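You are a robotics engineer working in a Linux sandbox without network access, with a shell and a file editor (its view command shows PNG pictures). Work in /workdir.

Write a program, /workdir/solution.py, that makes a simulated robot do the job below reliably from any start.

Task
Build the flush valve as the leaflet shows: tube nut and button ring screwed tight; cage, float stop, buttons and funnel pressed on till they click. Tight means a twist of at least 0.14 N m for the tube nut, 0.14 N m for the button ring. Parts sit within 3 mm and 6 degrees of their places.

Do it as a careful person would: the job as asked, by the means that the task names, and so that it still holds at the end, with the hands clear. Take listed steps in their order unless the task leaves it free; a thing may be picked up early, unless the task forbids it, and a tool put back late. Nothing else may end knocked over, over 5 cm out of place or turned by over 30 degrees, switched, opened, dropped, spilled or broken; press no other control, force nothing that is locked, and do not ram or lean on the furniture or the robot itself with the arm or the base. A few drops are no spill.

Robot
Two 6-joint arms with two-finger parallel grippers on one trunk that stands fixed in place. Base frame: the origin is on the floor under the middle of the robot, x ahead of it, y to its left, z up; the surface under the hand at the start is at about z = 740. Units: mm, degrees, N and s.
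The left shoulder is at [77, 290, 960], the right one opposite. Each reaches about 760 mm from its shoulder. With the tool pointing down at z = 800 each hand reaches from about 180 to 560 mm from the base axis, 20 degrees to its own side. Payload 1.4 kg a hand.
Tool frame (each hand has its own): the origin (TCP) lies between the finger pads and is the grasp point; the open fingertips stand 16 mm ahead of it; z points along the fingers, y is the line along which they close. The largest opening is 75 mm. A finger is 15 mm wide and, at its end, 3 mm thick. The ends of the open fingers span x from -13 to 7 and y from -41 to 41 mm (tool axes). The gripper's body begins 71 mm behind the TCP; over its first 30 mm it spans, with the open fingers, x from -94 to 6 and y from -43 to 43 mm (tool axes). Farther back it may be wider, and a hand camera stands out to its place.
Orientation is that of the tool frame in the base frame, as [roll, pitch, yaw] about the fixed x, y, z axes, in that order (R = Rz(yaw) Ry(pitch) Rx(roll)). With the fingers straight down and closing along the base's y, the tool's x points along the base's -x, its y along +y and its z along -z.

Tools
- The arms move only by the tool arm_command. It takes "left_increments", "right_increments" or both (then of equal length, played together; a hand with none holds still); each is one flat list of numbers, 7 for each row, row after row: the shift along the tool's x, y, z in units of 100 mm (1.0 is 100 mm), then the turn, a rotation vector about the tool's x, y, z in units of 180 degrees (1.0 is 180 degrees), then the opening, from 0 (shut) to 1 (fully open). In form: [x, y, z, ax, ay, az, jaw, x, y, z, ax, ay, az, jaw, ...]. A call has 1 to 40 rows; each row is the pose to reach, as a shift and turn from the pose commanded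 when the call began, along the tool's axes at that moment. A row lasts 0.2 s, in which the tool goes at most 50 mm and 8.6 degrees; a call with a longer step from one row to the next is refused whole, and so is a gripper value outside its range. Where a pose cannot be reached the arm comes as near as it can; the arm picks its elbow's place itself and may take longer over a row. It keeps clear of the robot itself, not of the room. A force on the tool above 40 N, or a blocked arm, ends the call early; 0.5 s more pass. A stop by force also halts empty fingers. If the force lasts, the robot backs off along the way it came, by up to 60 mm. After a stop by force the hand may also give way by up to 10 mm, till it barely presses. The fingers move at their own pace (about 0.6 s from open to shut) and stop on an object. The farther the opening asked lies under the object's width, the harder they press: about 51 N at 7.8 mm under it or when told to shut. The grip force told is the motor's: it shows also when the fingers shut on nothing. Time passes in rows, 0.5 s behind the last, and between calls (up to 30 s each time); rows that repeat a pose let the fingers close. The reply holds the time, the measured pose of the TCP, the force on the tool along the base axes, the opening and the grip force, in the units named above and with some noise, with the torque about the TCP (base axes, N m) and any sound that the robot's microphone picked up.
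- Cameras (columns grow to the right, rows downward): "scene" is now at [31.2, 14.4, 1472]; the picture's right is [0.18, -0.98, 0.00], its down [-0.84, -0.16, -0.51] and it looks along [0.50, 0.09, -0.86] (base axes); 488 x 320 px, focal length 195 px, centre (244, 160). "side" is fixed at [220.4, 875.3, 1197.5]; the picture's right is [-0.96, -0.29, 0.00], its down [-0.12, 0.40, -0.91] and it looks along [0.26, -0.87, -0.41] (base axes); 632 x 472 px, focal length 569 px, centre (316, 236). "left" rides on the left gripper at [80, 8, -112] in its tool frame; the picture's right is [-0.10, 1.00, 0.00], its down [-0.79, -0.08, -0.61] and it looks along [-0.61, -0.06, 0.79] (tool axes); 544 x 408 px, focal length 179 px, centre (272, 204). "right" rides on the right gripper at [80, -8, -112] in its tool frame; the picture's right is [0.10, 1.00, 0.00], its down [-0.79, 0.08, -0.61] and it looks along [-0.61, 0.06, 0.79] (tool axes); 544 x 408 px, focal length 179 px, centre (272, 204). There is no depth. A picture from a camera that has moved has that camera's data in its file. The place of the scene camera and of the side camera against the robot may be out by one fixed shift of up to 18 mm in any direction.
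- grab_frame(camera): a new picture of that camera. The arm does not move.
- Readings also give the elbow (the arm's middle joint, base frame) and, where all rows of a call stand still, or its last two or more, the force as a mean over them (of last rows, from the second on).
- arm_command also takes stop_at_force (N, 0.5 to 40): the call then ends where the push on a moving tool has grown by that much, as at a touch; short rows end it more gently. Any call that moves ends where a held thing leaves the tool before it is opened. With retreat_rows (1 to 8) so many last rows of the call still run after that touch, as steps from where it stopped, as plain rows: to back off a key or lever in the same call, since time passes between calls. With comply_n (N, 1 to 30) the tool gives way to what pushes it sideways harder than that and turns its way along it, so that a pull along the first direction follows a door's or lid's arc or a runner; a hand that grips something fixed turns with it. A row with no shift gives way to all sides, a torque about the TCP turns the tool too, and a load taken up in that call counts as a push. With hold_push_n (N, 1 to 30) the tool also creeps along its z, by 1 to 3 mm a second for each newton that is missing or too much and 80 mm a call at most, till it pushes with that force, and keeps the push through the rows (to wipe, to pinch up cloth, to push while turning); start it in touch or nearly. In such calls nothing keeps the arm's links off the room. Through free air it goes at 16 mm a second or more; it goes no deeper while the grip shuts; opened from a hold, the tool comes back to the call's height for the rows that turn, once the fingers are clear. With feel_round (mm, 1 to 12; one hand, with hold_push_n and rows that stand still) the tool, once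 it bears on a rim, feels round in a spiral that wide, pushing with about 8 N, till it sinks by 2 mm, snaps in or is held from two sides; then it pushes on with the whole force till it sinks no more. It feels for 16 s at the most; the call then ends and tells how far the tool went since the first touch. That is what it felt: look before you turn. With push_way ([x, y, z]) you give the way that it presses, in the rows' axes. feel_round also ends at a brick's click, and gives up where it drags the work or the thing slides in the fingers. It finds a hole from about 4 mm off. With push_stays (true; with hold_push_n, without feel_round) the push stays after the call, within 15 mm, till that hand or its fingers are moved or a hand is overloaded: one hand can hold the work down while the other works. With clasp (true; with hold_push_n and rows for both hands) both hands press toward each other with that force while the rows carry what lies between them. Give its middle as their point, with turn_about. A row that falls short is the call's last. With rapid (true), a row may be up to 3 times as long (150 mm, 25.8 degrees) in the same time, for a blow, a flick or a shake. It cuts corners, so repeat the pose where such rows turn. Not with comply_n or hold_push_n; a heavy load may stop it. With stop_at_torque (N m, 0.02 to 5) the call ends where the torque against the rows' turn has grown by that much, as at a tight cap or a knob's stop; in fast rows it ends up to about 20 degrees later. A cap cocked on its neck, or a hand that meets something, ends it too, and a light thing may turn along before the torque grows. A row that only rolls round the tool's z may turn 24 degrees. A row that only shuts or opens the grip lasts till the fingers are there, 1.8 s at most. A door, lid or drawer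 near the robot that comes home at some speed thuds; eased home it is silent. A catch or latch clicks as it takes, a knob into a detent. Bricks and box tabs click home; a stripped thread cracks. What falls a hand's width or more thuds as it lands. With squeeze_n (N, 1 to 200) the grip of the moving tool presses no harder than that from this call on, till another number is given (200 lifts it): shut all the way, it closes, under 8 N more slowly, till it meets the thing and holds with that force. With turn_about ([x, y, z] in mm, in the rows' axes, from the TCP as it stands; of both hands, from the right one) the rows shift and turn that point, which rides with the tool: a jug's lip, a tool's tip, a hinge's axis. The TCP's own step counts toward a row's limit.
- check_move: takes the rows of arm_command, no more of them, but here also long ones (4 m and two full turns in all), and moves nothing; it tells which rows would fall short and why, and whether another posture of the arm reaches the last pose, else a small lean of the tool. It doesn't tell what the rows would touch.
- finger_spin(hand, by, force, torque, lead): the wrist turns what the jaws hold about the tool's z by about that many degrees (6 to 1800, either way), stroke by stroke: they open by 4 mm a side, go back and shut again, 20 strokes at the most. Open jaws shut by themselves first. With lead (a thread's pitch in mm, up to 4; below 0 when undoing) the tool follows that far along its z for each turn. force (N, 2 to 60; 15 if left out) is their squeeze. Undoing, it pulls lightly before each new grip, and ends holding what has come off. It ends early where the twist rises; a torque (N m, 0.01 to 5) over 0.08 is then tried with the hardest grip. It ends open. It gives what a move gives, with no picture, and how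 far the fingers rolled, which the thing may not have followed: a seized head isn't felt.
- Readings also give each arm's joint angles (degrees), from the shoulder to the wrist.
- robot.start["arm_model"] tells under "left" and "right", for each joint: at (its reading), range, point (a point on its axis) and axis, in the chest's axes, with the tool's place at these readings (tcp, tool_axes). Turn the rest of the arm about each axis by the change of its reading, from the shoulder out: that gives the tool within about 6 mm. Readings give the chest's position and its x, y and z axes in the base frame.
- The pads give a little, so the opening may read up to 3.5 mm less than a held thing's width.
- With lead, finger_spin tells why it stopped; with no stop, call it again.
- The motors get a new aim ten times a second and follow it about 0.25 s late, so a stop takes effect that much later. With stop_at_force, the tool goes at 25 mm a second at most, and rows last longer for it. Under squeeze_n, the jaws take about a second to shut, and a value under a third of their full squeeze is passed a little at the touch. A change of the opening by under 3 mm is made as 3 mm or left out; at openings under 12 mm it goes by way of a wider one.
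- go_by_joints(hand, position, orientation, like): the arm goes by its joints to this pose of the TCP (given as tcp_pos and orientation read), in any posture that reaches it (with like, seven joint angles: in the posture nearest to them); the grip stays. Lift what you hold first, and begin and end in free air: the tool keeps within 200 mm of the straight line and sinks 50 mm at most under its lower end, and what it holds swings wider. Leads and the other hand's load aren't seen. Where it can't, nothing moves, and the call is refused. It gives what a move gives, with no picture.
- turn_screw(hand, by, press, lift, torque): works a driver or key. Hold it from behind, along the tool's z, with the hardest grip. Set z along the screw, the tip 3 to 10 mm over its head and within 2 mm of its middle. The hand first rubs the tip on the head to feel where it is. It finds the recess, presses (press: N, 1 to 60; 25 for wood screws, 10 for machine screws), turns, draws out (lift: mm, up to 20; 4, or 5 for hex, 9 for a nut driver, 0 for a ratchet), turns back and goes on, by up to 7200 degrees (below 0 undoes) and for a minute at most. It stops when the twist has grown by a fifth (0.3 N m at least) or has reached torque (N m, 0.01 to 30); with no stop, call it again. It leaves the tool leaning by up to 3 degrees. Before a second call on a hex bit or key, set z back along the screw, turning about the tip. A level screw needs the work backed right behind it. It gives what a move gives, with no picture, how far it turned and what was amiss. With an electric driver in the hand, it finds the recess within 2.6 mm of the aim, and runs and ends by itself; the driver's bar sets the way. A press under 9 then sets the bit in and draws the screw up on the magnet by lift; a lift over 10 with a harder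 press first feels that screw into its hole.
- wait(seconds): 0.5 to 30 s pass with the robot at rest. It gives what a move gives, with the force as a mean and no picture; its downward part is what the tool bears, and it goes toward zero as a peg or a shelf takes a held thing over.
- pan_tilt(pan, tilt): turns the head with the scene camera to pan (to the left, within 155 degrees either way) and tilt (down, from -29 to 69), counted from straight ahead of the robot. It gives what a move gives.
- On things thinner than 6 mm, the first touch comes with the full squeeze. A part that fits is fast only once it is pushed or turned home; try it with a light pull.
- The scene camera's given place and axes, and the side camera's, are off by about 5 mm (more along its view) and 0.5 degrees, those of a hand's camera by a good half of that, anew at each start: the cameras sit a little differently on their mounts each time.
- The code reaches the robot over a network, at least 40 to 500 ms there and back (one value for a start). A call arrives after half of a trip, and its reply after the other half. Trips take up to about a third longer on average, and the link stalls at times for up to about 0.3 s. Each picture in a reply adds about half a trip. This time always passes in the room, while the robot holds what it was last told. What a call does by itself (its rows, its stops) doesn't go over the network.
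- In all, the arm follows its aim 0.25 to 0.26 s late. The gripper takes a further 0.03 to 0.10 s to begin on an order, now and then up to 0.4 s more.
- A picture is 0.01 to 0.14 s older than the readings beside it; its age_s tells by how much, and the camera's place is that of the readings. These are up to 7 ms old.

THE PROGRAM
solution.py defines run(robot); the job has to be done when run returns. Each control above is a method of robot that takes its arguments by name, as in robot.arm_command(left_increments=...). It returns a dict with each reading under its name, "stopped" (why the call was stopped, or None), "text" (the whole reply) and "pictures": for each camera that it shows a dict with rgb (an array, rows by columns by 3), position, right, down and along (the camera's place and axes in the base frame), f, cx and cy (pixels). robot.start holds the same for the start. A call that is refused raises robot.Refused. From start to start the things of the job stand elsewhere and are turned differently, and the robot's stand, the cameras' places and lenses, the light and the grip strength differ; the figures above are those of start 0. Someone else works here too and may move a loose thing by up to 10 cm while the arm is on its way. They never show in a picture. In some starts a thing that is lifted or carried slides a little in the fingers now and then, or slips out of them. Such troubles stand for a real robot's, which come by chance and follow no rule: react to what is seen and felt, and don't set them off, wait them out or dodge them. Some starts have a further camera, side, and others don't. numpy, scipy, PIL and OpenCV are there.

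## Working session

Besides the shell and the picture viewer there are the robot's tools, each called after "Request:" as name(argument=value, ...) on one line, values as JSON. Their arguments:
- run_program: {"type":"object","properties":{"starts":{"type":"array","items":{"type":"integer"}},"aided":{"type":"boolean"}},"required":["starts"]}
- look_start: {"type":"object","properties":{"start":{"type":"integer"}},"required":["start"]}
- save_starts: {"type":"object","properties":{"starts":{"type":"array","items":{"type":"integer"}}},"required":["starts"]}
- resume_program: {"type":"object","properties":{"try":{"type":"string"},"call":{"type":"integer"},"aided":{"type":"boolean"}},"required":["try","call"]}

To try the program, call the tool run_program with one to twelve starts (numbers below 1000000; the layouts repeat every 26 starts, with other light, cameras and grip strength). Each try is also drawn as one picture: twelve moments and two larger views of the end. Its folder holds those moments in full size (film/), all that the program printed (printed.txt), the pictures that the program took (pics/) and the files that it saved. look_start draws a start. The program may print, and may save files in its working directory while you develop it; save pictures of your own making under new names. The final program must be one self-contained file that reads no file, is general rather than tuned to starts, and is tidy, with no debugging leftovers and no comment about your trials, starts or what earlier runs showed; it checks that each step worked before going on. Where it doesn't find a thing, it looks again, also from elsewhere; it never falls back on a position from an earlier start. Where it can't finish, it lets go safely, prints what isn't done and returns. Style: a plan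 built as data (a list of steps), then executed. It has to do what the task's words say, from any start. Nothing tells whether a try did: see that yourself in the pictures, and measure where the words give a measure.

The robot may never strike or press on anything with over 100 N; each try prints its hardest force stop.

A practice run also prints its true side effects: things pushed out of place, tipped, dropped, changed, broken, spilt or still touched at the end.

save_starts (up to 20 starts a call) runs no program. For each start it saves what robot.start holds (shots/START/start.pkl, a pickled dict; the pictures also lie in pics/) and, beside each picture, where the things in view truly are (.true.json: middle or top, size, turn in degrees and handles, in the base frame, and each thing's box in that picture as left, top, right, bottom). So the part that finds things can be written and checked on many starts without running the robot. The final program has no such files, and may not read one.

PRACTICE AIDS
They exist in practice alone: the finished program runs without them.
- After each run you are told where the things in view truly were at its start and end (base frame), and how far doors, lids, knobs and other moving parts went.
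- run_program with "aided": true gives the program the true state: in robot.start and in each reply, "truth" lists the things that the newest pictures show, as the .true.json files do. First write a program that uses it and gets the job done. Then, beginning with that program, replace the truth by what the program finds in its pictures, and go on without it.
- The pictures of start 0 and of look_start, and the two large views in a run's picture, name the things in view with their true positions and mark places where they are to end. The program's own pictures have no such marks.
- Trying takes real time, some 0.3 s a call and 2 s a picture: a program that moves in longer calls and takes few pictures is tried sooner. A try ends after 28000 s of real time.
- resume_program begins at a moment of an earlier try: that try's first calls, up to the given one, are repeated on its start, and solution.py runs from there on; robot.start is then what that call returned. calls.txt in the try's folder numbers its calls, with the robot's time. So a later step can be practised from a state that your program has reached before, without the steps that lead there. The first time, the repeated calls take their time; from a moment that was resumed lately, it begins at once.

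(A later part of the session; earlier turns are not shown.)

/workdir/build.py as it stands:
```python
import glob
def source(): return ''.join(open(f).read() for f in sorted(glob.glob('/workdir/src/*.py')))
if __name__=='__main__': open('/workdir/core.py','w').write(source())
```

```bash
cd /workdir && sed -n 2010,2260p solution.py
```

```text
        if not there:
            raise Trouble('the %s hand does not get round the %s' % (hand, name))
        self.held[hand] = name, grasp
        self.clamp(hand, squeeze)
        if not self.holds(hand) or arms.opening(hand) > grasp.width + 2:
            raise Trouble('the fingers missed the %s' % name)

    def seize(self, hand, name, grasp, heading, squeeze=CARRYING_GRIP, spare=6):
        """Goes to a part, makes sure that it is still there, and shuts the hand on it."""
        arms, target = self.arms, self.grasp_pose(name, grasp, heading)
        over = carry(self.belief[name], SHAPES[name].extremes)[:, 2].max() - target[2, 3] + 16
        self.make_way(hand, [target, shift(z=40) @ target], grasp.opening(spare))
        self.travel(hand, lifted(target, min(over + 14, 60)), grasp.opening(spare))
        self.confirm(hand, name)
        target = self.grasp_pose(name, grasp, heading)
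        if norm(self.miss(hand, target)[:2]) > 2.5:
            arms.line(hand, lifted(target, min(over + 4, 55)))
        self.close_on(hand, name, grasp, heading, squeeze)

    def take(self, hand, name, grasp):
        """Takes in that the fingers have centred the part and now carry it."""
        belief = self.belief
        belief.attach(name, hand)
        belief.loosen(name, spread([0.4, 2, 0.3], [2, 0.6, 0.6 if name in KEYED else 2]), grasp.pads)
        belief.pin(name, lambda T: np.r_[carry(T, [0, 0, grasp.height])[1], T[1, 2]], [0.2, 0.01])

    def lift(self, hand):
        self.take(hand, *self.held[hand])
        self.arms.line(hand, shift(z=30) @ self.belief[hand], mm=20)
        self.check_held(hand)

    def between_pads(self, hand):
        """Whether the fingers reach the held part where it is believed to be."""
        name, grasp = self.held[hand]
        pad = np.array([(PAD_X, grasp.width / 2, z) for z in (0, 5, 10, 15)])
        return SHAPES[name].distance(carry(inv(self.belief.local[name]), pad)).min() < 3

    def check_held(self, hand, viewers=(), doubts=()):
        """Looks at the part in the fingers; it is taken to have slid if the pictures together speak for that."""
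        (name, grasp), belief = self.held[hand], self.belief
        if not self.holds(hand):
            raise Trouble('the %s has slipped out of the fingers' % name)
        pictures = [(self.shoot(viewer), viewer) for viewer in (hand, *viewers)]
        before, best, outcome = belief.copy(), None, None
        for sunk, doubt, enough in ((0, 0, 0.65), (0, 1, 0.5), (0, 2.5, 0.5), (11, 1, 0.5), (21, 1, 0)):
            belief.become(before.copy())
            belief.local[name] = shift(*-sunk * belief[hand][2, :3] * [1, 0, 1]) @ belief.local[name]
            belief.loosen(name, doubt * spread([4, 0.2, 4], [0.5, 6, 1]), grasp.pads)
            ratings = {picture: self.study(picture, viewer, *doubts).get(name) for picture, viewer in pictures}
            shares = {picture: picture.agreement(rating[0], COLOUR[name])
                      for picture, rating in ratings.items() if rating}
            if outcome is None or (best.keys() <= shares.keys() and min(shares.values()) > FAIR + 0.1
                                   and np.mean([shares[k] - best[k] for k in best]) > 0.12 and self.between_pads(hand)):
                best, outcome = shares, belief.copy()
            if not best or (np.mean([*best.values()]) > enough and min(best.values()) > FAIR):
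                break
        belief.become(outcome)

    # ------------------------------------------------------------ putting down

    def tool_for(self, name, T):
        """The tool's pose that puts the held part at T."""
        return T @ inv(self.belief.local[name])

    def best_turn(self, hand, T, **needs):
        """The merit and the turn about its axis with which the held part is best put at T."""
        name, grasp = self.held[hand]
        turns = turn('z', np.zeros(1) if name in KEYED else np.arange(0, 360, 5.0))
        poses = self.tool_for(name, shift(z=2.5) @ T @ turns)
        merit = self.ease_of(hand, poses, self.standing(), grasp.opening(4), strict=False, **needs)
        return merit.max(), turns[merit.argmax()]

    def spin_for(self, hand, T, **needs):
        merit, spin = self.best_turn(hand, T, **needs)
        if not np.isfinite(merit):
            raise Trouble('the %s cannot be put there as it is held' % self.held[hand][0])
        return spin

    def carry_to(self, hand, T):
        name, grasp = self.held[hand]
        self.make_way(hand, [self.tool_for(name, T)])
        self.travel(hand, self.tool_for(name, T))
        self.belief.loosen(name, spread([0.5, 0.1, 0.5], [0.1, 1, 0.1]), grasp.pads)

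    def let_go(self, hand, rise=35):
        arms = self.arms
        arms.line(hand, self.belief[hand], hold=2)
        arms.grip(hand, self.held.pop(hand)[1].opening(4))
        arms.line(hand, lifted(self.belief[hand], rise), mm=20)

    def put_down(self, hand, T):
        arms, belief, name = self.arms, self.belief, self.held[hand][0]
        T = T @ self.spin_for(hand, T)
        self.carry_to(hand, shift(z=25) @ T)
        self.check_held(hand)
        arms.line(hand, self.tool_for(name, shift(z=6) @ T), mm=16)
        arms.line(hand, self.tool_for(name, shift(z=-2.5) @ T), mm=4, touch=True)
        belief.attach(name, None)
        belief.loosen(name, spread([1, 1, 2], 2))
        self.settle(name)
        self.let_go(hand)
        self.confirm(hand, name)

    def put_aside(self, hand):
        """Puts the held part down wherever that is easiest."""
        for batch in self.stages(self.held[hand][0]):
            rated = [(self.best_turn(hand, T)[0], T) for T in batch]
            merit, T = max(rated, key=lambda option: option[0], default=(-np.inf, None))
            if np.isfinite(merit):
                return self.put_down(hand, T)
        raise Trouble('there is no place to put the %s down' % self.held[hand][0])

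    # ------------------------------------------------------------ whole moves

    def strokes(self, name):
        """The straight pushes that bring a part into the open: their merit, the hand, and its first and last poses."""
        T, solid, others = self.belief[name], SHAPES[name], self.standing([name])
        middle = carry(T, solid.middle)
        heading, lean = np.mgrid[-180:180:30, -15:46:20].reshape(2, -1)
        for way in turn('z', np.arange(0, 360, 15))[:, :3, 0]:
            track = shift(*np.outer(way, [0, 5, 15, 30, 50])) @ T
            gaps, end = clearance(solid, track, others), middle + 50 * way
            if (np.diff(gaps) < -1.5).any() or self.inside_table(end[:2]) < solid.radius + 20:
                continue
            for height, short in product((5, 12, 20, 30), (4, 9)):
                line = np.r_[middle[:2], TABLE + height] + np.outer(np.arange(-120, 1), way)
                near, over = (solid.distance(carry(inv(T), line + [0, 0, z])) for z in (0, 4))
                for tip in line[np.minimum(near, over) < short][:int(over.min() < 0)]:
                    first = shift(*tip) @ down(heading, lean) @ shift(-2.5, 0, -16)
                    for hand in SIDE:
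                        merit = np.min([self.ease_of(hand, shift(*mm * way) @ first, solids, SHUT, strict=False)
                                        for mm, solids in ((0, self.standing()), (25, others), (55, others))], axis=0)
                        for k in best_first(merit)[:1]:
                            room = gaps[-1] - abs(norm((end - shoulder(hand))[:2]) - 360) / 4
                            yield merit[k] + room / 2 - height / 5, hand, first[k], shift(*55 * way) @ first[k]

    def no_grasp(self, name):
        """Ends an attempt for want of a grasp; as a last resort the shut fingertips push the part into the open."""
        strokes, before = list(self.strokes(name)) if self.whim == 1 else [], self.belief[name]
        if strokes:
            _, hand, first, last = max(strokes, key=lambda stroke: stroke[0] + self.random.normal())
            self.make_way(hand, [first, last], SHUT)
            self.travel(hand, lifted(first, 40), SHUT)
            self.look(hand)
            amend = shift(*carry(self.belief[name] - before, SHAPES[name].middle)[:2])
            for T, mm in ((first, 10), (last, 5), (lifted(last, 40), 15)):
                self.arms.line(hand, amend @ T, mm=mm, touch=T is last)
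            self.dropped(name)
        raise Trouble('no grasp brings the %s nearer to its place' % name)

    def next_move(self, name, goals, shunned):
        """The first move on the best way to one of the goals, by way of the table if need be.

        A goal is a pose (None for the part's seat) with its merits.  Headings along or across the shunned ones count
        less.  Returns the hand, the grasp, its heading, the pose to take the part to, and whether that is a goal.
        """
        dislike = sum(3 * (1 + np.cos(rad(4 * (HEADINGS - heading)))) ** 2 for heading in shunned)
        start = {hand: merit - dislike for hand, merit in self.merits(name, self.level(name)).items()}
        staged = []
        nodes = ends = [(T, merits, 0.0) for T, merits in goals]
        for batch in ([], *self.stages(name)):
            staged += [(T, self.merits(name, T)) for T in batch]
            for _ in range(2):
                nodes = ends + [(T, m, max(worth + pairing(name, m[h], n[h])[0] - 3
                                           for _, n, worth in nodes for h in SIDE)) for T, m in staged]
            total, hand, T, merits, worth = max(((worth + pairing(name, start[h], m[h])[0], h, T, m, worth)
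                                                 for T, m, worth in nodes for h in SIDE), key=lambda option: option[0])
            if total > (-16 if batch else -8):
                break
        if not np.isfinite(total):
            self.no_grasp(name)
        _, k, heading = pairing(name, start[hand], merits[hand])
        return hand, grasps(name)[0][k], HEADINGS[heading], T, worth == 0

    def tumble(self, name):
        """Turns a part that is upside down on its side or, if it can't lie so, further; lets it go over the table."""
        every = [Grasp(lean, *UPSIDE_DOWN_GRIPS[name], False) for lean in LEANS if abs(lean) > 100]
        tools, obstacles = np.array([g.tool(HEADINGS) for g in every]), self.standing([name])
        turned = next((R for R in rests(name) if 60 < tilt(R) < 110), on_table(SHAPES[name], turn('y', 68)))

        def rate(hand, T):
            return self.ease_of(hand, T @ tools, obstacles, every[0].opening(6), strict=False)

        start = {hand: rate(hand, self.level(name)) for hand in SIDE}
        poses = self.spread_out(name, self.free_spots(name, False), turned)[:24]
        for rise in (4, 12, 24, 32, 40, 48):
            options = [(*pairing(name, start[hand], rate(hand, shift(z=rise) @ T)), hand, shift(z=rise) @ T)
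                       for hand in SIDE for T in poses]
            if any(option[0] > -12 - rise / 2 for option in options):
                break
        if not any(np.isfinite(option[0]) for option in options):
            self.no_grasp(name)
        _, k, heading, hand, T = max(options, key=lambda option: option[0])
        self.seize(hand, name, every[k], HEADINGS[heading])
        self.lift(hand)
        self.carry_to(hand, T @ self.spin_for(hand, T))
        self.dropped(name)
        self.let_go(hand)
        self.search(name)

    def fetch(self, name, goals):
        """Leaves the part in a hand that can take it to one of the goals(); returns that hand and goal.

        Rubber that gives way under the fingers would slip out of them, so it is gripped anew from another side.
        """
        yielding = []
        for _ in range(8):
            if name in self.unproven:
                self.check_ends(name)
            if name in UPSIDE_DOWN_GRIPS and tilt(self.belief[name]) > 120:
                self.tumble(name)
                continue
            hand, grasp, heading, T, last = self.next_move(name, goals(), yielding)
            self.seize(hand, name, grasp, heading)
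            if SHAPES[name].give and self.arms.squeeze(hand) < 4.5 and len(yielding) < 2:
                yielding.append(heading)
                self.let_go(hand)
                continue
            self.lift(hand)
            if last:
                return hand, T
            self.put_down(hand, T)
            yielding = []
        raise Trouble('the %s does not get into a good grasp' % name)

    def move(self, name, poses):
        """Takes a part to one of these poses on the table."""
        self.put_down(*self.fetch(name, lambda: [(T, self.merits(name, T)) for T in poses]))

    def clear_away(self, name):
        """Takes a part off the site, if it can be done, in the way that it rests or upright."""
        rest = tilt(self.belief[name])
        self.move(name, [T for batch in self.stages(name, lasting=True) for T in batch
                         if tilt(T) < 1 or abs(tilt(T) - rest) < 10][:14])


# ---------------------------------------------------------------- building

@dataclass(frozen=True)
class Fit:
    """A part, the part on which it sits, and its seat (x, z) there.

    stops are the heights over the seat at which it meets something, each with the play that it has there.
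    """
    part: str
    base: str
    seat: tuple
    stops: tuple
    finish: str = 'rest'

    @property
```

```bash
cd /workdir && sed -n 1205,1262p solution.py && echo ...... && sed -n 1354,1440p solution.py && echo ...... && sed -n 1832,1916p solution.py
```

```text
        belief = self.belief
        frames = [belief.base(hand) @ T for T in links(hand, q + belief.bend(hand, q))]
        held = [(SHAPES[name], frames[-1] @ inv(belief[hand]) @ belief[name])
                for name in self.parts() if self.root(name) == hand and opening is None]
        solids = gripper(hand, opening or round(self.arms.opening(hand)))
        return [(solid, frames[-1]) for solid in solids] + held + [(solid, frames[k]) for k, solid in ARM_LINKS]

    def other_arm(self, hand):
        return self.arm_solids(OTHER[hand], self.arms.joints(OTHER[hand]))

    def standing(self, but=()):
        return self.fixtures + [(SHAPES[name], self.belief[name]) for name in self.parts()
                                if name not in but and not self.root(name)]

    def room(self, hand, q, obstacles, opening=None, arm=None):
        """The gap that the arm keeps at each of the readings q; arm is the other arm's solids.

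        With an opening given the hand is at work, and its fingertips may come closer than the rest.
        """
        solids, least = self.arm_solids(hand, q, opening), np.full(len(q), FAR)
        for k, (solid, poses) in enumerate(solids):
            near = obstacles + [(TRUNK, np.eye(4))] * (k < len(solids) - 2)
            gaps = np.minimum(clearance(solid, poses, near), headroom(solid, poses))
            least = np.minimum(least, 3 * gaps + 1.5 if opening and k == 0 else gaps)
            if arm:
                least = np.minimum(least, clearance(solid, poses, arm, ARM_MARGIN))
        return least

    def ease_of(self, hand, poses, obstacles, opening, rise=40, strict=True, push=0, arm=None):
        """How well the hand works at each pose, up to rise mm above it, and pushing down; -inf where it can't."""
        merit, flat = np.full(poses.shape[:-2], -np.inf), poses.reshape(-1, 4, 4)
        k = np.flatnonzero((flat[:, 2, 2] < 0.1) & (abs(flat[:, 2, 1]) < 0.55))
        q, raised = self.belief.reach(hand, flat[k]), self.belief.reach(hand, lifted(flat[k], rise))
        pressed = self.arms.pushing(hand, q, [0, 0, 12], push)
        margin = np.min([joint_margin(q), joint_margin(raised), joint_margin(pressed) + 4], axis=0)
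        keep = (margin > (7 if strict else 1)) & (abs(q - raised).max(1) < 60)
        keep &= np.all([headroom(solid, flat[k]) > 0.5 for solid in gripper(hand, opening)], axis=0)
        k, margin = k[keep], margin[keep]
        gap = self.room(hand, q[keep], obstacles, opening, self.other_arm(hand) if self.busy(OTHER[hand]) else arm)
        for solid, T in self.arm_solids(hand, pressed[keep], opening)[:-2] if push else ():
            gap = np.minimum(gap, clearance(solid, T, [(TRUNK, np.eye(4))], ARM_MARGIN))
        slant = ((180 - tilt(flat[k])) / 40) ** 2 + 4 * abs(flat[k, 2, 1])
        cost = 12 / gap.clip(0.5, 15) + 12 / margin.clip(1, 30) + slant
        merit.flat[k] = np.where(gap > (3 if strict else 0.5), -cost, -np.inf)
        return merit

    def grasp_merits(self, hand, name, T, spare, **needs):
        """Rates every grasp and heading for the part at T."""
        (every, clear), obstacles = grasps(name), self.standing([name])
        merit = np.full(clear.shape, -np.inf)
        for width in {g.width for g in every}:
            rows = [k for k, g in enumerate(every) if g.width == width and clear[k].any()]
            poses = T @ np.array([every[k].tool(HEADINGS) for k in rows])
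            usable = clear[rows]
            rated = np.full(usable.shape, -np.inf)
            rated[usable] = self.ease_of(hand, poses[usable], obstacles, every[rows[0]].opening(spare), **needs)
            merit[rows] = rated
        return merit
......
    def views(self, hand, point, merit, distances=(130, 170, 220), but=(), arm=None):
        """The poses from which the hand's camera sees the point, best first; merit rates the ways to the camera."""
        mount = self.belief.local[hand + ' camera']
        rays = np.array([(turn('y', -a) @ turn('x', b))[:3, 2]
                         for a, b in ((14, -28), (14, 28), (33, -38), (33, 38), (0, -40), (0, 40))])
        spots = mount[:3, 3] + np.multiply.outer(distances, rays).reshape(-1, 3)
        heading, lean = np.mgrid[-180:180:15, -25:81:13].reshape(2, -1)
        poses = (shift(*point) @ down(heading, lean)[:, None] @ shift(*-spots.T)).reshape(-1, 4, 4)
        poses = np.r_[poses, [self.belief[hand]]]
        q = self.belief.reach(hand, poses)
        eyes, seen = carry(poses, mount[:3, 3]), carry(inv(poses @ mount), point)
        score = merit(unit(eyes - point)) - np.log(seen[:, 2].clip(1)) - norm(q - self.arms.joints(hand), axis=1) / 400
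        score[-1] += 0.3 if (abs(seen[-1, :2]) / [0.9, 0.6] < seen[-1, 2]).all() else -np.inf
        keep = (joint_margin(q) > 6) & np.isfinite(score) & (abs(q[:, 0]) < 100)
        arm = self.other_arm(hand) if arm is None else arm
        for solid, T in self.standing(but) + arm[1:2]:
            if solid.distance(carry(inv(T), point)) > 0:
                keep[keep] = ~solid.hides(carry(inv(T), eyes[keep]), carry(inv(T), point))
        keep[-1] &= not any(solid.hides(mount[None, :3, 3], carry(inv(poses[-1]), point))[0]
                            for solid, _ in self.arm_solids(hand, q[-1])[:2])
        order = best_first(np.where(keep, score, -np.inf))
        for first in range(0, len(order), 60):
            batch = order[first:first + 60]
            yield from poses[batch[self.room(hand, q[batch], self.standing(), arm=arm) > 15]][::4]

    def go_and_see(self, hand, point, merit, **options):
        """Takes the hand to the best view of the point that it can get to; tells whether there was one."""
        for T in islice(self.views(hand, point, merit, **options), 3):
            try:
                if norm(log(inv(T) @ self.belief[hand])) > 1e-3:
                    self.travel(hand, T)
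                return True
            except NoWay:
                continue
        return False

    def frame(self, camera):
        return Picture(self.robot.grab_frame(camera=camera)['pictures'][camera])

    def shoot(self, hand):
        """A picture taken with the arm at rest; the camera's stated place tells where the arm has crept to."""
        for _ in range(4):
            picture, before = self.frame(hand), self.belief[hand]
            self.belief.read(hand, joints_for(hand, picture.stated @ inv(self.mounts[hand])))
            if norm((self.belief[hand] - before)[:3, 3]) < 0.7:
                break
        return picture

    def look(self, hand, *doubts):
        """Takes a picture and fits the belief to it; returns how well it bears out each part in view."""
        return self.study(self.shoot(hand), hand, *doubts)

    def study(self, picture, hand, *doubts):
        """For doubts, each a part and a spread, it also tries whether these parts have moved by so much."""
        solids = {name: (SHAPES[name], COLOUR[name]) for name in self.parts()}
        solids.update(MARKS if 'cover' in solids else {})
        own, other = gripper(hand, round(self.arms.opening(hand)))[:2], self.other_arm(hand)
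        other = other[:3] + other[-len(ARM_LINKS):]

        @lru_cache(maxsize=1)
        def placed(belief):
            return ({name: (SHAPES[name], belief[name]) for name in self.parts()},
                    [(solid, belief[hand]) for solid in own])

        def screens(belief, name):
            parts, fingers = placed(belief)
            return [v for n, v in parts.items() if n != ('cover' if name in MARKS else name)] + fingers + other

        prior = self.belief
        belief, rating = align(prior, picture, hand + ' camera', solids, screens)
        if len(rating) > 1 and mean_share(rating.values()) < 0.55:
            loose = prior.copy()
            loose.unsettle(hand)
            other_belief, second = align(loose, picture, hand + ' camera', solids, screens)
            if mean_share(second.values()) > max(mean_share(rating.values()) + 0.12, 0.55):
                prior, belief, rating = loose, other_belief, second
        doubts = [doubt for doubt in doubts if doubt[0] in rating and rating[doubt[0]][1] < 0.7]
        if doubts:
            loose = prior.copy()
            for doubt in doubts:
                loose.loosen(*doubt)
            loose, second = align(loose, picture, hand + ' camera', solids, screens)
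            if any(second[name][1] > max(rating[name][1] + 0.12, FAIR) for name, *_ in doubts if name in second):
                belief, rating = loose, second
        self.belief.become(belief)
        return rating

......
    def hollowness(self, name, top):
        """How much one end of a knob looks like the one with the bore, or None if it can't be seen."""
        profile, belief = SHAPES[name].pieces[0].profile, self.belief
        bore, (radius, height) = profile[1, 0], profile.max(0)
        outward = belief[name][:3, 2] * (1 if top else -1)
        hand = self.approach(carry(belief[name], [0, 0, height * top]),
                             lambda way: 3 * (way @ outward).clip(None, 0.85), (130, 160, 200), [name])
        if hand and self.sees(hand, name):
            picture, M = self.shoot(hand), inv(belief[hand + ' camera']) @ belief[name]
            if unit(-M[:3, 3]) @ M[:3, 2] * (1 if top else -1) > 0.4:
                a = np.linspace(0, 2 * np.pi, 24, endpoint=False)
                inner, outer = (picture.sample(picture.rgb, picture.project(carry(
                    M, np.c_[r * np.cos(a), r * np.sin(a), 0 * a + height * top])))
                    for r in (0.45 * bore, (bore + radius) / 2))
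                face = np.median(outer, axis=0)
                return np.median(norm(inner - face, axis=1)) / (norm(face) + 30)
        return None

    def check_ends(self, name):
        """Looks from close by which way round a knob rests; it stays unproven till that was seen with it standing."""
        belief, votes = self.belief, 0.0
        up = belief[name][2, 2]
        for sign in (1, -1):
            value = self.hollowness(name, sign > 0) if sign * up > -0.5 and abs(votes) < 0.2 else None
            votes += 0 if value is None else sign * (0.3 - value)
        if votes < 0:
            middle = shift(*SHAPES[name].middle)
            belief.local[name] = belief[name] @ middle @ turn('x', 180) @ inv(middle)
        if votes and not lying(belief[name]):
            self.unproven.discard(name)

    def likeness(self, rating, name):
        """How well a picture bears out a part and its family."""
        return mean_share([rating[other] for other in self.family(name) if other in rating])

    def sees(self, hand, name, mm=30, yaws=(0, -15, 15, -30, 30)):
        """Whether a new picture shows the part within about so many mm and such turns; the belief follows it."""
        picture, belief, base = self.shoot(hand), self.belief, self.bottom(name)
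        best = self.likeness(self.study(picture, hand, (base, spread([4, 4, 0.1], [0.1, 0.1, 6]))), name), belief.copy()
        if best[0] > (FAIR if mm <= 30 else 0.6):
            return True
        before, turned = belief.copy(), base in KEYED or lying(belief[base])
        for yaw in yaws if turned else (0,):
            belief.become(before.copy())
            middle = shift(*carry(belief[base], SHAPES[base].middle))
            belief.local[base] = middle @ turn('z', yaw) @ inv(middle) @ belief[base]
            belief.loosen(base, spread([mm, mm, 0.1], [0.1, 0.1, 8]))
            best = max(best, (self.likeness(self.study(picture, hand), name), belief.copy()), key=lambda pair: pair[0])
        belief.become(best[1] if best[0] > 0.55 else before)
        return best[0] > 0.55


# ---------------------------------------------------------------- handling parts

WORK_ROOM = Solid(box((-100, 135), (-70, 70), (-10, 300)), box((-120, 180), (-115, 115), (33, 300)))
CARRYING_GRIP, HARDEST_GRIP = 35, 200       # N
SHUT = 1        # mm of opening


def pairing(name, pick, place):
    """The best grasp for both ends of a move: its merit, its index and the index of its heading at the pick."""
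    total = pick + (place if name in KEYED else place.max(1, keepdims=True))
    return total.max(), *np.unravel_index(total.argmax(), total.shape)


class Handler(Finder):
    """Picks parts up and puts them down."""

    def __init__(self, robot):
        super().__init__(robot)
        self.whim = 0.0     # chance in the choice of grasps, so that attempts differ; from 1 on, cramped ones will do

    def level(self, name):
        """A part's pose; a round part is turned about its axis till its x points ahead, or down if it lies."""
        T = self.belief[name]
        return T if name in KEYED else T @ turn('z', 180 + bearing(T[2, :2]) if lying(T) else bearing(T[0, :2]))

    def merits(self, name, T, spare=6, strict=True, **needs):
        """For each hand, the merit of every grasp and heading on the part at T."""
        return {hand: self.grasp_merits(hand, name, T, spare, strict=strict and self.whim < 1, **needs)
                + self.whim * self.random.normal(size=(len(grasps(name)[0]), 1)) for hand in SIDE}

    # ------------------------------------------------------------ room on the table

    def free_spots(self, name, lasting):
```

```bash
cd /workdir && sed -n 2586,2695p solution.py && grep -n "class Grasp" -A62 solution.py
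```

```text
        return fit.base == 'tube' and fit.finish == 'click' and tilt(self.belief['tube']) > 1.2

    def mount(self, fit):
        """Puts a part on and makes it fast, going on from where an earlier attempt has left it."""
        belief, hand, viewers = self.belief, None, []
        if belief.parent[fit.part] != fit.base:
            hand, _ = self.fetch(fit.part, lambda: [(None, self.goal(fit))])
            viewers = self.bring_on(hand, fit)
        elif fit.part not in self.fast or self.askew(fit):
            self.check_on_base(fit, (), [self.height(fit)])
            hand = self.regrip(fit) if fit.finish != 'screw' else None
        if hand:
            if fit.finish == 'rest' or fit.finish == 'click' and fit.base == 'tube':
                self.lower(hand, fit)
            if fit.finish == 'click' and fit.part not in self.fast:
                self.press(hand, fit, viewers)
            self.leave(hand, fit, viewers)
        if fit.finish == 'screw' and fit.part not in self.fast:
            self.screw(fit)
        if fit.finish == 'rest' and self.height(fit) > 2.5:
            raise Trouble('the %s sits too high' % fit.part)
        if self.askew(fit):
            raise Trouble('the tube leans')
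        belief.pin(fit.part, lambda T: T[2, 3:] - fit.seat[1], [0.3])

    def prepare(self):
        """Stands the foot where both hands can work on it, with room round it."""
        if self.site is None:
            self.site = self.choose_site()
        for name in self.crowding(self.site):
            self.clear_away(name)
        if (abs(log(inv(self.site) @ self.belief['foot'])) > spread(15, 12)).any():
            self.move('foot', [self.site])

    def free_hands(self, fit=None):
        """Gets rid of what the hands hold: a part that is on its base stays there, another goes back on the table."""
        arms, belief = self.arms, self.belief
        for hand, (name, grasp) in list(self.held.items()):
            self.clamp(hand)
            gone = not self.holds(hand)
            lined_up = fit and fit.part == name and self.stray(fit) < grasp.width / 2
            if belief.parent[name] != hand:
                self.let_go(hand)
                if gone:
                    self.lose(self.bottom(name))
            elif lined_up and (gone or self.height(fit) < fit.stops[0][0] - 3):
                self.leave(hand, fit)
            elif gone:
                self.dropped(name)
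                self.let_go(hand)
            else:
                arms.line(hand, shift(z=20) @ belief[hand], mm=10)
                self.put_aside(hand)

    def attempt(self, action, *fit):
        """Tries a step till it works, and tells if it did; each time it empties the hands and looks for lost parts."""
        for count in range(10):
            self.whim = min(count / 3, 1)
            try:
                if self.table is not None:
                    self.furnish()
                self.free_hands(*fit)
                if count > 1:
                    for hand in SIDE:
                        self.park(hand)
                if count == 5:
                    self.survey()
                if self.table is not None:
                    self.search(*(f.part for f in fit))
                action(*fit)
                return True
            except self.mishaps as trouble:
                print('Trouble:', trouble)
        return False

    def withdraw(self, fit=None):
        """Empties the hands and takes them clear of the work."""
        for hand in SIDE:
            for action in (lambda: self.free_hands(fit), lambda: self.park(hand)):
                with suppress(*self.mishaps):
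                    action()


PLAN = [
    Fit('tube', 'foot', (SOCKET_X, 16), ((18, 1.1),)),
    Fit('nut', 'tube', (0, 8), ((116, 1.2), (7, 1)), 'screw'),
    Fit('seal', 'foot', (0, 16), ((56, 1.4),)),
    Fit('piston', 'foot', (0, 30), ((42, 1.4),)),
    Fit('ring float', 'piston', (0, 4), ((64, 2),)),
    Fit('cage', 'foot', (0, 16), ((82, 4), (8, 1.5)), 'click'),
    Fit('side float', 'foot', (ROD_X, 50), ((50, 1.4),)),
    Fit('float stop', 'foot', (ROD_X, 90), ((10, 1.6),), 'click'),
    Fit('cover', 'cage', (0, 92), ((34, 1.4), (8, 2))),
    Fit('button ring', 'cover', (0, 14), ((8, 0.8),), 'screw'),
    Fit('small button', 'cover', (GREEN_X, 22), ((9, 1.5),), 'click'),
    Fit('large button', 'cover', (BLUE_X, 22), ((9, 1.5),), 'click'),
    Fit('funnel', 'tube', (0, 124), ((10, 1),), 'click'),
]


def run(robot):
    builder, undone, fit = Builder(robot), list(PLAN), None
    if builder.attempt(builder.survey) and builder.attempt(builder.prepare):
        for fit in PLAN:
            if builder.attempt(builder.mount, fit):
                undone.remove(fit)
            elif builder.belief.parent.get(fit.part) != fit.base:
                break
    builder.withdraw(fit)
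    print('Not done: ' + ', '.join(fit.part for fit in undone) if undone else 'The valve is built.')
479:class Grasp:
480-    lean: float
481-    height: float
482-    width: float
483-    depth: float
484-    mounts: bool = True
485-    x: float = 0.0
486-
487-    def tool(self, heading):
488-        """The tool's pose in the part's frame; leaning fingers sit higher, so that their corners reach no lower."""
489-        tips = np.array([(x - PAD_X, z - self.depth) for x, z, _ in FINGER[0][:3]])
490-        upward = (abs(self.lean) < 55) - 1.0 * (abs(self.lean) > 125)
491-        dip = (upward * tips @ [np.sin(rad(self.lean)), np.cos(rad(self.lean))]).max() - tips[0, 1]
492-        raised = self.height + upward * max(dip, 0)
493-        return shift(self.x, 0, raised) @ down(heading, self.lean) @ shift(-PAD_X, 0, -self.depth)
494-
495-    @property
496-    def pads(self):
497-        """Where in the tool's frame the pads meet the part."""
498-        return shift(PAD_X, 0, self.depth)
499-
500-    def opening(self, spare):
501-        return min(round(self.width + 2 * spare), 75)
502-
503-
504-@lru_cache(maxsize=None)
505-def grasps(name):
506-    """The grasps of a part, and for each of them and each heading whether the open hand is clear of the part."""
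507-    every, clear = [], []
508-    for grip in GRIPS[name]:
509-        here = [Grasp(lean, *grip) for lean in LEANS]
510-        poses = np.array([g.tool(HEADINGS if name in KEYED else HEADINGS[:1]) for g in here])
511-        tips, *rest = (clearance(solid, poses.reshape(-1, 4, 4), [(SHAPES[name], np.eye(4))]).reshape(len(here), -1)
512-                       for solid in gripper('left', here[0].opening(4)))
513-        every += here
514-        clear += list(np.broadcast_to((tips > 0.3) & (np.min(rest, axis=0) > 3), (len(here), len(HEADINGS))))
515-    return every, np.array(clear)
516-
517-
518-def on_table(solid, R):
519-    """The pose in which a solid, turned so, touches the table with its middle over the origin."""
520-    return shift(*-carry(R, solid.middle)[:2], TABLE - carry(R, solid.extremes)[:, 2].min()) @ R
521-
522-
523-@lru_cache(maxsize=None)
524-def rests(name):
525-    """The poses in which a part can rest on the table; upright comes first."""
526-    solid, found = SHAPES[name], [np.eye(4)]
527-    if name not in KEYED:
528-        r, z = np.vstack([piece.profile for piece in solid.pieces]).T
529-        hull = ConvexHull(np.c_[np.r_[r, -r], np.r_[z, z]])
530-        for (a, b), (nr, nz, _) in zip(hull.points[hull.simplices], hull.equations):
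531-            if nr > -0.01 and nz > -0.99 and norm(b - a) > 11:
532-                found.append(turn('y', 180 - deg(np.arctan2(nr, nz))))
533-    return [on_table(solid, R) for R in found]
534-
535-
536-def props(name):
537-    """The poses in which a round part may lean on something, or lie on top of it."""
538-    return [shift(z=rise) @ on_table(SHAPES[name], turn('y', slant))
539-            for slant in np.arange(0, 181, 22.5) for rise in (0, 8, 16) if name not in KEYED]
540-
541-
```

```bash
cd /workdir && grep -n "def hides" -B2 -A22 solution.py && grep -n "def carry" -A8 solution.py && sed -n 2316,2357p solution.py && grep -n "self.merits(\|grasp_merits(" solution.py && cat ed.py dv.py exp_resume.py fk.sh && grep -n "^LEANS\|^HEADINGS" solution.py && sed -n 972,1004p runs/046_start146/calls.txt | tr '\n' ';'
```

```text
176-        return (P @ self.planes[:, :3].T + self.planes[:, 3]).max(-1)
177-
178:    def hides(self, P, D):
179-        a, b = P @ self.planes[:, :3].T + self.planes[:, 3], D @ self.planes[:, :3].T
180-        t = -a / np.where(abs(b) < 1e-9, 1e-9, b)
181-        return np.where(b <= -1e-9, t, 0).max(1).clip(0) < np.where(b > -1e-9, t, 1).min(1).clip(None, 1)
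182-
183-    def creases(self):
184-        """Rows of point, tangent, the normals of both faces, length and whether the crease stands out."""
185-        hull, rows = self.hull, []
186-        for i, (face, neighbours) in enumerate(zip(hull.simplices, hull.neighbors)):
187-            for k, j in enumerate(neighbours):
188-                m, n = hull.equations[i, :3], hull.equations[j, :3]
189-                if i < j and m @ n < 0.999:
190-                    a, b = hull.points[np.delete(face, k)]
191-                    count = int(np.clip(norm(b - a) / 2.5, 2, 30))
192-                    rows += [np.r_[a + (b - a) * (t + 0.5) / count, unit(b - a), m, n, norm(b - a) / count, 1]
193-                             for t in range(count)]
194-        return np.array(rows)
195-
196-    def skin(self, step):
197-        points = []
198-        for a, b, c in self.hull.points[self.hull.simplices]:
199-            n = int(max(norm(a - b), norm(b - c), norm(c - a)) / step * 2) + 1
200-            u, v = np.mgrid[:n + 1, :n + 1].reshape(2, -1, 1) / n
--
224-        return nearest
225-
226:    def hides(self, P, D):
227-        r, z, dr, dz = self.cones.T
228-        (x, y, h), (u, v, w) = (P - self.at).T[..., None], D.T[..., None]
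229-        r0, r1 = r + dr / dz * (h - z), dr / dz * w
230-        a, b = u * u + v * v - r1 * r1 + 1e-12, x * u + y * v - r0 * r1
231-        square = b * b - a * (x * x + y * y - r0 * r0)
232-        root, hit = np.sqrt(square.clip(0)), False
233-        for t in ((-b - root) / a, (-b + root) / a):
234-            along = (h - z + t * w) / dz
235-            hit = hit | (square > 0) & (t > 0) & (t < 1) & (along >= 0) & (along <= 1)
236-        return hit.any(1)
237-
238-    def circle(self, r, z, count):
239-        a = (np.arange(count) + 0.5) * 2 * np.pi / count
240-        out = np.c_[np.cos(a), np.sin(a), 0 * a]
241-        return self.at + r * out + [0, 0, z], out
242-
243-    def creases(self):
244-        rows = []
245-        for i, (r, z) in enumerate(self.profile):
246-            if r > 0:
247-                count = int(np.clip(2.5 * r, 20, 64))
248-                P, out = self.circle(r, z, count)
--
312-        return np.min([p.distance(P) for p in self.pieces], axis=0)
313-
314:    def hides(self, P, eye):
315-        D = eye - P
316-        t = np.clip(((self.middle - P) * D).sum(1) / (D * D).sum(1), 0, 1)
317-        hidden = norm(P + t[:, None] * D - self.middle, axis=1) < self.radius
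318-        if hidden.any():
319-            P, D = P[hidden], D[hidden]
320-            hidden[hidden] = np.any([p.hides(P, D) for p in self.pieces], axis=0)
321-        return hidden
322-
323-    def edges(self, eye):
324-        """Points, tangents, outward directions, lengths and outline flags of the edges that face the eye."""
325-        E = self.creases
326-        view = unit(eye - E[:, :3])
327-        facing = np.sort([(E[:, 6:9] * view).sum(1), (E[:, 9:12] * view).sum(1)], axis=0)
328-        x, y, r, z, nr, nz, sign, length = self.flanks.T
329-        k = (r - nz / nr * (eye[2] - z)) / np.hypot(eye[0] - x, eye[1] - y).clip(1e-6)
330-        a = np.arctan2(eye[1] - y, eye[0] - x) + sign * np.arccos(k.clip(-1, 1))
331-        c, s = np.cos(a), np.sin(a)
332-        keep = np.r_[np.where(E[:, 13] > 0, facing[1], facing[0]) > 0.02, abs(k) < 0.98]
333-        return [column[keep] for column in (
334-            np.r_[E[:, :3], np.c_[x + r * c, y + r * s, z]],
335-            np.r_[E[:, 3:6], np.c_[-nz * c, -nz * s, nr]],
336-            np.r_[unit(E[:, 6:9] + E[:, 9:12]), np.c_[nr * c, nr * s, nz]],
--
369-        return self.rows[:, :3], self.rows[:, 3:6], self.rows[:, 6:9], self.rows[:, 9], self.rows[:, 9] > 0
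370-
371:    def hides(self, P, eye):
372-        return np.zeros(len(P), bool)
373-
374-
375-def finger_blocks(opening, corners):
376-    return [Block([(x, s * (opening / 2 + y), z) for x, z, thick in corners for y in (0, thick)]) for s in (-1, 1)]
377-
378-
379-@lru_cache(maxsize=None)
380-def gripper(hand, opening):
381-    """The fingertips, the rest of the gripper, and the camera on its stalk."""
382-    y, half = 8 * SIDE[hand], opening / 2 + 23
383-    return (Solid(*finger_blocks(opening, FINGER[0])),
384-            Solid(*finger_blocks(opening, FINGER[1]), box((-92, 8), (-half, half), (-60, -45)),
385-                  box((-94, 8), (-46, 46), (-86, -58)), sleeve(30, 0, -190, -86, -44)),
386-            Solid(box((-20, 75), (-10, 10), (-128, -112)), box((70, 99), (y - 13, y + 13), (-135, -105))))
387-
388-
389-MITTEN = Solid(Block([(x, s * (37.5 + thick), z) for x, z, thick in FINGER[0] + FINGER[1] for s in (-1, 1)]))
390-ARM_LINKS = ((3, Solid(box((-34, 34), (-38, 38), (-75, 32)), box((0, 90), (-33, 33), (-108, -38)))),
391-             (2, Solid(Block([(x, y, z + h) for x, z in ((0, 60), (275, 60)) for y in (-38, 38) for h in (-38, 36)]))),
392-             (1, Solid(box((-46, 46), (-52, 52), (-40, 315)))))
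393-TRUNK = Solid(box((-300, 165), (-390, 390), (700, 895)), box((-80, 40), (-50, 50), (895, 1500)),
57:def carry(T, points):
58-    """The points, given in the frame T, in the outer frame."""
59-    points = np.asarray(points, float)
60-    origin = T[..., :3, 3] if points.ndim == 1 or T.ndim == 2 else T[..., None, :3, 3]
61-    return points @ np.swapaxes(T[..., :3, :3], -1, -2) + origin
62-
63-
64-def exp(x):
65-    return pose(Rotation.from_rotvec(x[3:]).as_matrix(), x[:3])
--
2088:    def carry_to(self, hand, T):
2089-        name, grasp = self.held[hand]
2090-        self.make_way(hand, [self.tool_for(name, T)])
2091-        self.travel(hand, self.tool_for(name, T))
2092-        self.belief.loosen(name, spread([0.5, 0.1, 0.5], [0.1, 1, 0.1]), grasp.pads)
2093-
2094-    def let_go(self, hand, rise=35):
2095-        arms = self.arms
2096-        arms.line(hand, self.belief[hand], hold=2)
    def goal(self, fit):
        """The merits of the grasps for putting the part on; one that has to click is held nearly from above."""
        unfit = [[-np.inf if not g.mounts else -(g.lean / 20) ** 4 * (fit.finish == 'click')]
                 for g in grasps(fit.part)[0]]
        return {hand: merit + unfit for hand, merit in self.merits(fit.part, self.seat(fit), 4, **fit.needs).items()}

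    def watch(self, hand, fit, spin):
        """Puts the other hand's camera where it sees the joint from the side, across this hand's own view.

        Returns the hands that watch.
        """
        viewer, belief = OTHER[hand], self.belief
        point = self.seat(fit, fit.stops[-1][0] + 4)[:3, 3]
        poses = self.tool_for(fit.part, self.seat(fit, np.array([fit.stops[-1][0] + 4, -2, fit.needs['rise']])) @ spin)
        q = list(belief.reach(hand, poses))
        q += [self.arms.pushing(hand, q[1], [0, 0, 12], fit.needs['push'])] * (fit.finish == 'click')
        arm = [solid for joints in q for solid in self.arm_solids(hand, joints)]
        own = unit((carry(poses[0], belief.local[hand + ' camera'][:3, 3]) - point)[:2])
        below = ['foot'] + [name for name in self.parts() if norm(belief[name][:2, 3] - point[:2]) < 15]

        def merit(towards):
            across = abs(unit(towards[:, :2]) @ [own[1], -own[0]])
            return 1.5 * across.clip(0, 0.8) - 1.5 * (abs(towards[:, 2] - 0.3) - 0.12).clip(0)

        if self.go_and_see(viewer, point, merit, distances=(130, 170, 220, 290), but=below, arm=arm):
            return [viewer]
        self.park(viewer)
        return []

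    def jostle(self, fit, grasp):
        """Allows for what a touch between the parts may have done."""
        self.belief.loosen('foot', spread([0.7, 0.7, 0.02], [0.05, 0.05, 0.7]))
        self.belief.loosen(fit.part, spread([0.3, 0.05, 0.3], [0.3, 1, 0.2]), grasp.pads)
        self.sway(fit, 1.2)

    def sway(self, fit, degrees):
        """Allows for the tube's leaning in its socket, and for the cover, whose eye goes round it, turning along."""
        if {'tube', 'cover'} & {fit.part, fit.base} and self.belief.parent.get('tube') == 'foot':
            self.belief.loosen('tube', spread(0.03, [degrees, degrees, 0]))
            if self.belief.parent.get('cover') == 'cage':
                self.belief.loosen('cover', spread(0.03, [0, 0, 1.7 * degrees]))

1251:    def grasp_merits(self, hand, name, T, spare, **needs):
1911:        return {hand: self.grasp_merits(hand, name, T, spare, strict=strict and self.whim < 1, **needs)
2167:        start = {hand: merit - dislike for hand, merit in self.merits(name, self.level(name)).items()}
2171:            staged += [(T, self.merits(name, T)) for T in batch]
2237:        self.put_down(*self.fetch(name, lambda: [(T, self.merits(name, T)) for T in poses]))
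2320:        return {hand: merit + unfit for hand, merit in self.merits(fit.part, self.seat(fit), 4, **fit.needs).items()}
2484:        merits = self.merits(fit.part, self.level(fit.part), 4, strict=False, rise=25, push=fit.needs['push'])
2499:        for hand, merit in self.merits(fit.part, T, rise=12, push=FIRM_PUSH * (fit.part != 'nut')).items():
def sub(p,a,b,c=1):
    p='/workdir/src/'+p; s=open(p).read(); assert s.count(a)>=1,(p,a); open(p,'w').write(s.replace(a,b) if c==0 else s.replace(a,b,c))
def cut(p,a,b,new):
    p='/workdir/src/'+p; s=open(p).read(); i=s.index(a); j=s.index(b,i) if b else len(s); open(p,'w').write(s[:i]+new+s[j:])
"""dev helpers"""
import os
os.environ['OMP_NUM_THREADS']=os.environ['OPENBLAS_NUM_THREADS']='1'
import build
if not os.path.exists('/workdir/core.py') or open('/workdir/core.py').read()!=build.source(): open('/workdir/core.py','w').write(build.source())
from core import *
import core,pickle,time,glob,sys
from mont import mont
np.set_printoptions(precision=2,suppress=True,linewidth=170)
NAME={'valve foot':'foot','overflow tube':'tube','tube nut':'nut','valve seal':'seal','valve piston':'piston','ring float':'ring float','valve cage':'cage','side float':'side float','float stop':'float stop','valve cover':'cover','button ring':'button ring','large flush button':'large button','small flush button':'small button','overflow funnel':'funnel'}
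def readpose(r,h): return pose(Rotation.from_euler('xyz',r[h+'_orientation'],degrees=True).as_matrix(),r[h+'_tcp_pos'])
def truepose(t):
    n=NAME[t['name']]; R=turn('z',t['yaw'])
    if t['tilt']>45: R=R@turn('x',90) if n=='cage' else R@turn('y',-90)
    T=shift(*t['centre'])@R@shift(*-SHAPES[n].middle)
    if t['tilt']<45 and t['foot_top_z'][0]<741: T[2,3]=TABLE
    return T
def overlay(pic,C,items,k=3,box=None,flip=True,gamma=1,dots=True):
    h,w=pic.rgb.shape[:2]; x0,y0,x1,y1=[int(v) for v in (box if box is not None else (0,0,w,h))]; x0,y0=max(0,x0),max(0,y0)
    im=cv2.resize((255*(pic.rgb[y0:y1,x0:x1,::-1]/255)**gamma).astype(np.uint8),None,fx=k,fy=k,interpolation=cv2.INTER_CUBIC).copy()
    for i,(s,T) in enumerate(items):
        e=pic.edges(C,s,T,items[:i]+items[i+1:])
        if e is None or not dots: continue
        for u,o in zip(e.pixels,e.outline): cv2.circle(im,tuple(int(v) for v in (((u-[x0,y0]+.5)*k-.5)*8)),6,(255,0,255) if o else (0,255,0),-1,cv2.LINE_AA,3)
    return im[::-1,::-1].copy() if flip else im
import sys; sys.path.insert(0,'/workdir')
from harness import *
def run(robot):
    S=begin(robot,'/workdir/runs/038_start123/ck_nut.pkl'); LIMIT.update(troubles=6,time=1700)
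    try: rest(S,2,False,3)
    except Exception: S.save('fail'); P(traceback.format_exc()); print(traceback.format_exc()[-200:])
#!/bin/bash
# fake runs over layouts
python3 -c "import dv"
printf '%s\n' "$@" | xargs -P2 -I{} sh -c 'python3 tfake.py {} >/dev/null 2>&1'
for s in "$@"; do echo "== $s $(grep -E '< choose_site' /tmp/fk/x_start$s/log.txt | cut -c22-38) $(grep -E '< next_move|> mount|> move|Error|Trouble:|NoWay:|< watch \(\)|STROKE' /tmp/fk/x_start$s/log.txt | sed -E 's/^ *[0-9.]+ //; s/> (mount|move) ([a-z]+ ?[a-z]*).*/|\2/; s/< next_move \((.)[a-z]+,G\(h[0-9.]+ l([-0-9]+)\),[-0-9.]+,(.).*/\1\2\3/; s/N$//; s/np.float64//g; s/< watch.*/NW/' | tr '\n' ' ')"; done
474:LEANS, HEADINGS = np.arange(-180, 180, 5.0), np.arange(-180, 180, 15.0)
972 1436.8 s grab_frame;973 1437.1 s grab_frame;974 1438.3 s grab_frame;975 1446.2 s arm_command;976 1446.4 s grab_frame;977 1446.7 s grab_frame;978 1447.0 s grab_frame;979 1447.3 s grab_frame;980 1447.7 s grab_frame;981 1451.6 s arm_command;982 1456.5 s arm_command;983 1456.8 s grab_frame;984 1458.5 s arm_command;985 1459.8 s arm_command;986 1460.0 s grab_frame;987 1461.5 s arm_command;988 1461.7 s grab_frame;989 1463.2 s arm_command;990 1464.7 s arm_command;991 1464.9 s grab_frame;992 1465.2 s grab_frame;993 1469.1 s arm_command;994 1469.3 s grab_frame;995 1469.6 s grab_frame;996 1471.4 s arm_command;997 1473.1 s arm_command;998 1474.4 s arm_command;999 1475.5 s arm_command;1000 1477.1 s arm_command;1001 1477.3 s grab_frame;1002 1483.5 s arm_command;1003 1483.7 s grab_frame;1004 1484.0 s grab_frame;
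```

```bash
cd /workdir && sed -n 290,313p solution.py && cat tfake.py && sed -n 1,200p fake.py | cut -c1-200 && sed -n 1203,1204p solution.py && sed -n 1599,1660p solution.py
```

```text
        """Points on the surface, about 7 mm apart."""
        P = np.vstack([p.skin(7.0) for p in self.pieces])
        P = P[self.distance(P) > -1.5]
        return P[np.sort(np.unique((P / 6).round(), axis=0, return_index=True)[1])]

    @cached_property
    def extremes(self):
        P = np.vstack([p.corners if isinstance(p, Block) else p.creases()[:, :3] for p in self.pieces])
        return P[ConvexHull(P).vertices]

    @cached_property
    def clusters(self):
        """The skin in equal groups, with a ball round each."""
        groups = [np.vstack([self.skin] + [p.corners for p in self.pieces if isinstance(p, Block)])]
        while len(groups[0]) > 30:
            ordered = [g[g[:, np.ptp(g, axis=0).argmax()].argsort()] for g in groups]
            groups = [half for g in ordered for half in (g[:(len(g) + 1) // 2], g[len(g) // 2:])]
        groups = np.array(groups)
        centres = (groups.min(1) + groups.max(1)) / 2
        return groups, centres, norm(groups - centres[:, None], axis=2).max(1)

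    def distance(self, P):
        return np.min([p.distance(P) for p in self.pieces], axis=0)

import sys,os
os.makedirs('/tmp/fk/x_start'+sys.argv[1],exist_ok=True); os.chdir('/tmp/fk/x_start'+sys.argv[1]); sys.path.insert(0,'/workdir')
from harness import *
from fake import Fake
import harness,exp_all as solution
st=int(sys.argv[1])
class F(Fake):
    def pan_tilt(s,**k): return s.r
    def wait(s,**k): return s.r
    def grab_frame(s,camera):
        if camera=='scene':
            if not glob.glob('/workdir/runs/00[89]_start%d/shots.pkl'%st): return {**s.r,'pictures':s.start['pictures']}
            return {**s.r,'pictures':{'scene':[x for x in pickle.load(open(glob.glob('/workdir/runs/00[89]_start%d/shots.pkl'%st)[0],'rb')) if x['cam']=='scene'][0]}}
        return super().grab_frame(camera)
    def arm_command(s,**k):
        r=super().arm_command(**k)
        for h in SIDE:
            if h+'_increments' in k and r[h+'_opening']<.1: r[h+'_opening']=W[0]
        return r
W=[0]
old=Dev.close_on
def co(self,hand,name,grasp,*a): W[0]=grasp.width-1; return old(self,hand,name,grasp,*a)
Dev.close_on=co
def study(self,*a): return {n:(None,.9) for n in self.parts()}
Dev.study=study
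Dev.sees=lambda *a: True
Dev.check_held=lambda *a: None
Dev.press=lambda s,h,f,v: s.fast.add(f.part)
Dev.look=lambda *a: {}
def scr(self,fit): P("STROKE",*[short(v) if k<2 else (v[0],v[-1]) for k,v in enumerate(self.stroke(fit))]); self.belief.local[fit.part][2,3]=fit.seat[1]; self.fast.add(fit.part)
if len(sys.argv)<3: Dev.screw=scr
solution.N=13; solution.run(F(st))
"""kinematic stand-in for the robot, to catch exceptions before a run"""
from dv import *
FT=np.array([.09,.35,.2,.2,.12,.12])
class Fake:
    class Refused(Exception): pass
    def __init__(s,start):
        s.start=pickle.load(open(f'/workdir/shots/{start}/start.pkl','rb')); s.r=dict(s.start); s.T={h:readpose(s.r,h) for h in SIDE}; s.t=0; s.q={h:joints_for(h,s.T[h]) for h in SIDE}; s.R=dict(s.T)
    def arm_command(s,**k):
        for h in SIDE:
            if h+'_increments' in k:
                R=np.reshape(k[h+'_increments'],(-1,7)); assert len(R)<=40; Ts=[np.eye(4)]+[exp(r[:6]*np.repeat([100,np.pi],3)) for r in R]
                for a,b in zip(Ts,Ts[1:]): x=log(inv(a)@b); assert norm(x[:3])<=50 and deg(norm(x[3:]))<=8.6,x
                for qc in joints_for(h,s.T[h]@np.array(Ts[1:])): s.q[h]=np.clip(s.q[h],qc-FT,qc+FT)
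                s.R[h]=links(h,s.q[h])[-1]
                s.T[h]=s.T[h]@Ts[-1]; s.t+=.2*len(R)+.6
                s.r={**s.r,h+'_tcp_pos':list(s.R[h][:3,3]),h+'_orientation':list(Rotation.from_matrix(s.R[h][:3,:3]).as_euler('xyz',degrees=True)),h+'_opening':R[-1,6]*75,h+'_gripper_force':9*(R[-1,6]
        return s.r
    def grab_frame(s,camera):
        p=dict(s.start['pictures'][camera]); p['rgb']=p['rgb']*0+128
        C=s.R[camera]@inv(readpose(s.start,camera))@Picture(p).stated; p.update(position=C[:3,3],right=C[:3,0],down=C[:3,1],along=C[:3,2]); return {**s.r,'pictures':{camera:p}}
    def arm_solids(self, hand, q, opening=None):
        """The solids of an arm and their poses at the readings q; with an opening given, of the empty hand."""
class Finder(Scene):
    """Finds the parts, and notices when one is no longer where it was."""

    def __init__(self, robot):
        super().__init__(robot)
        self.trust = dict.fromkeys(SHAPES, 0.0)     # how much speaks for each part's being where it is believed to be
        self.album, self.leads = [], []             # the pictures of the present search, and what they suggest
        self.covered = np.zeros(len(SPOTS))         # how well each spot on the table has been searched
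        self.unproven = set()                       # knobs that may rest the other way round than believed
        self.viewpoint = np.zeros(3)

    def bottom(self, name):
        """The lowest of the parts that are put together with this one."""
        while self.belief.parent[name] in SHAPES:
            name = self.belief.parent[name]
        return name

    def family(self, name):
        return [other for other in self.parts() if self.bottom(other) == self.bottom(name)]

    def loose(self, name):
        return name not in self.belief or self.family(name) == [name] and not self.root(name)

    def unsure(self):
        return [name for name in SHAPES if self.trust[name] < SURE and self.loose(name)]

    def lose(self, name):
        """Stops trusting where a part is; the search for it begins there."""
        self.covered = norm(SPOTS[:, :2] - self.belief[name][:2, 3], axis=1) / 100
        self.trust[name] = 0.0

    def dropped(self, name):
        self.lose(name)
        self.belief.forget(name)
        self.unproven |= {name} & set(KNOBS)

    def inside_table(self, points):
        """How far inside the table's edges each point (x, y) is."""
        return (TABLE_HALF - abs((points - self.table[:2, 3]) @ self.table[:2, :2])).min(-1)

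    def settle(self, name):
        """Takes in that a part rests on the table."""
        belief = self.belief
        rest = min(rests(name), key=lambda R: abs(tilt(R) - tilt(belief[name])))
        if lying(rest):
            belief.pin(name, lambda T: T[2, 2:] - rest[2, 2:], [0.002, 0.1])
        else:
            belief.pin(name, lambda T: T[2, [0, 1, 3]] - rest[2, [0, 1, 3]], [0.001, 0.001, 0.1])

    def look(self, hand, *doubts):
        """Loose parts that new viewpoints should show and don't come into doubt."""
        rating, eye = super().look(hand, *doubts), self.belief[hand + ' camera'][:3, 3]
        if norm(eye - self.viewpoint) > 60:
            self.viewpoint = eye
            for name, (edges, share) in rating.items():
                if self.loose(name) and edges.seen > 0.8 and edges.size > 15:
                    self.trust[name] = min(self.trust[name] + share - FAIR, SURE + 1)
        return rating

    def neighbours(self, name):
        """What a part may lean on."""
        return [(LEAFLET_ROOM, self.leaflet)] + self.standing([name])[len(self.fixtures):]
```

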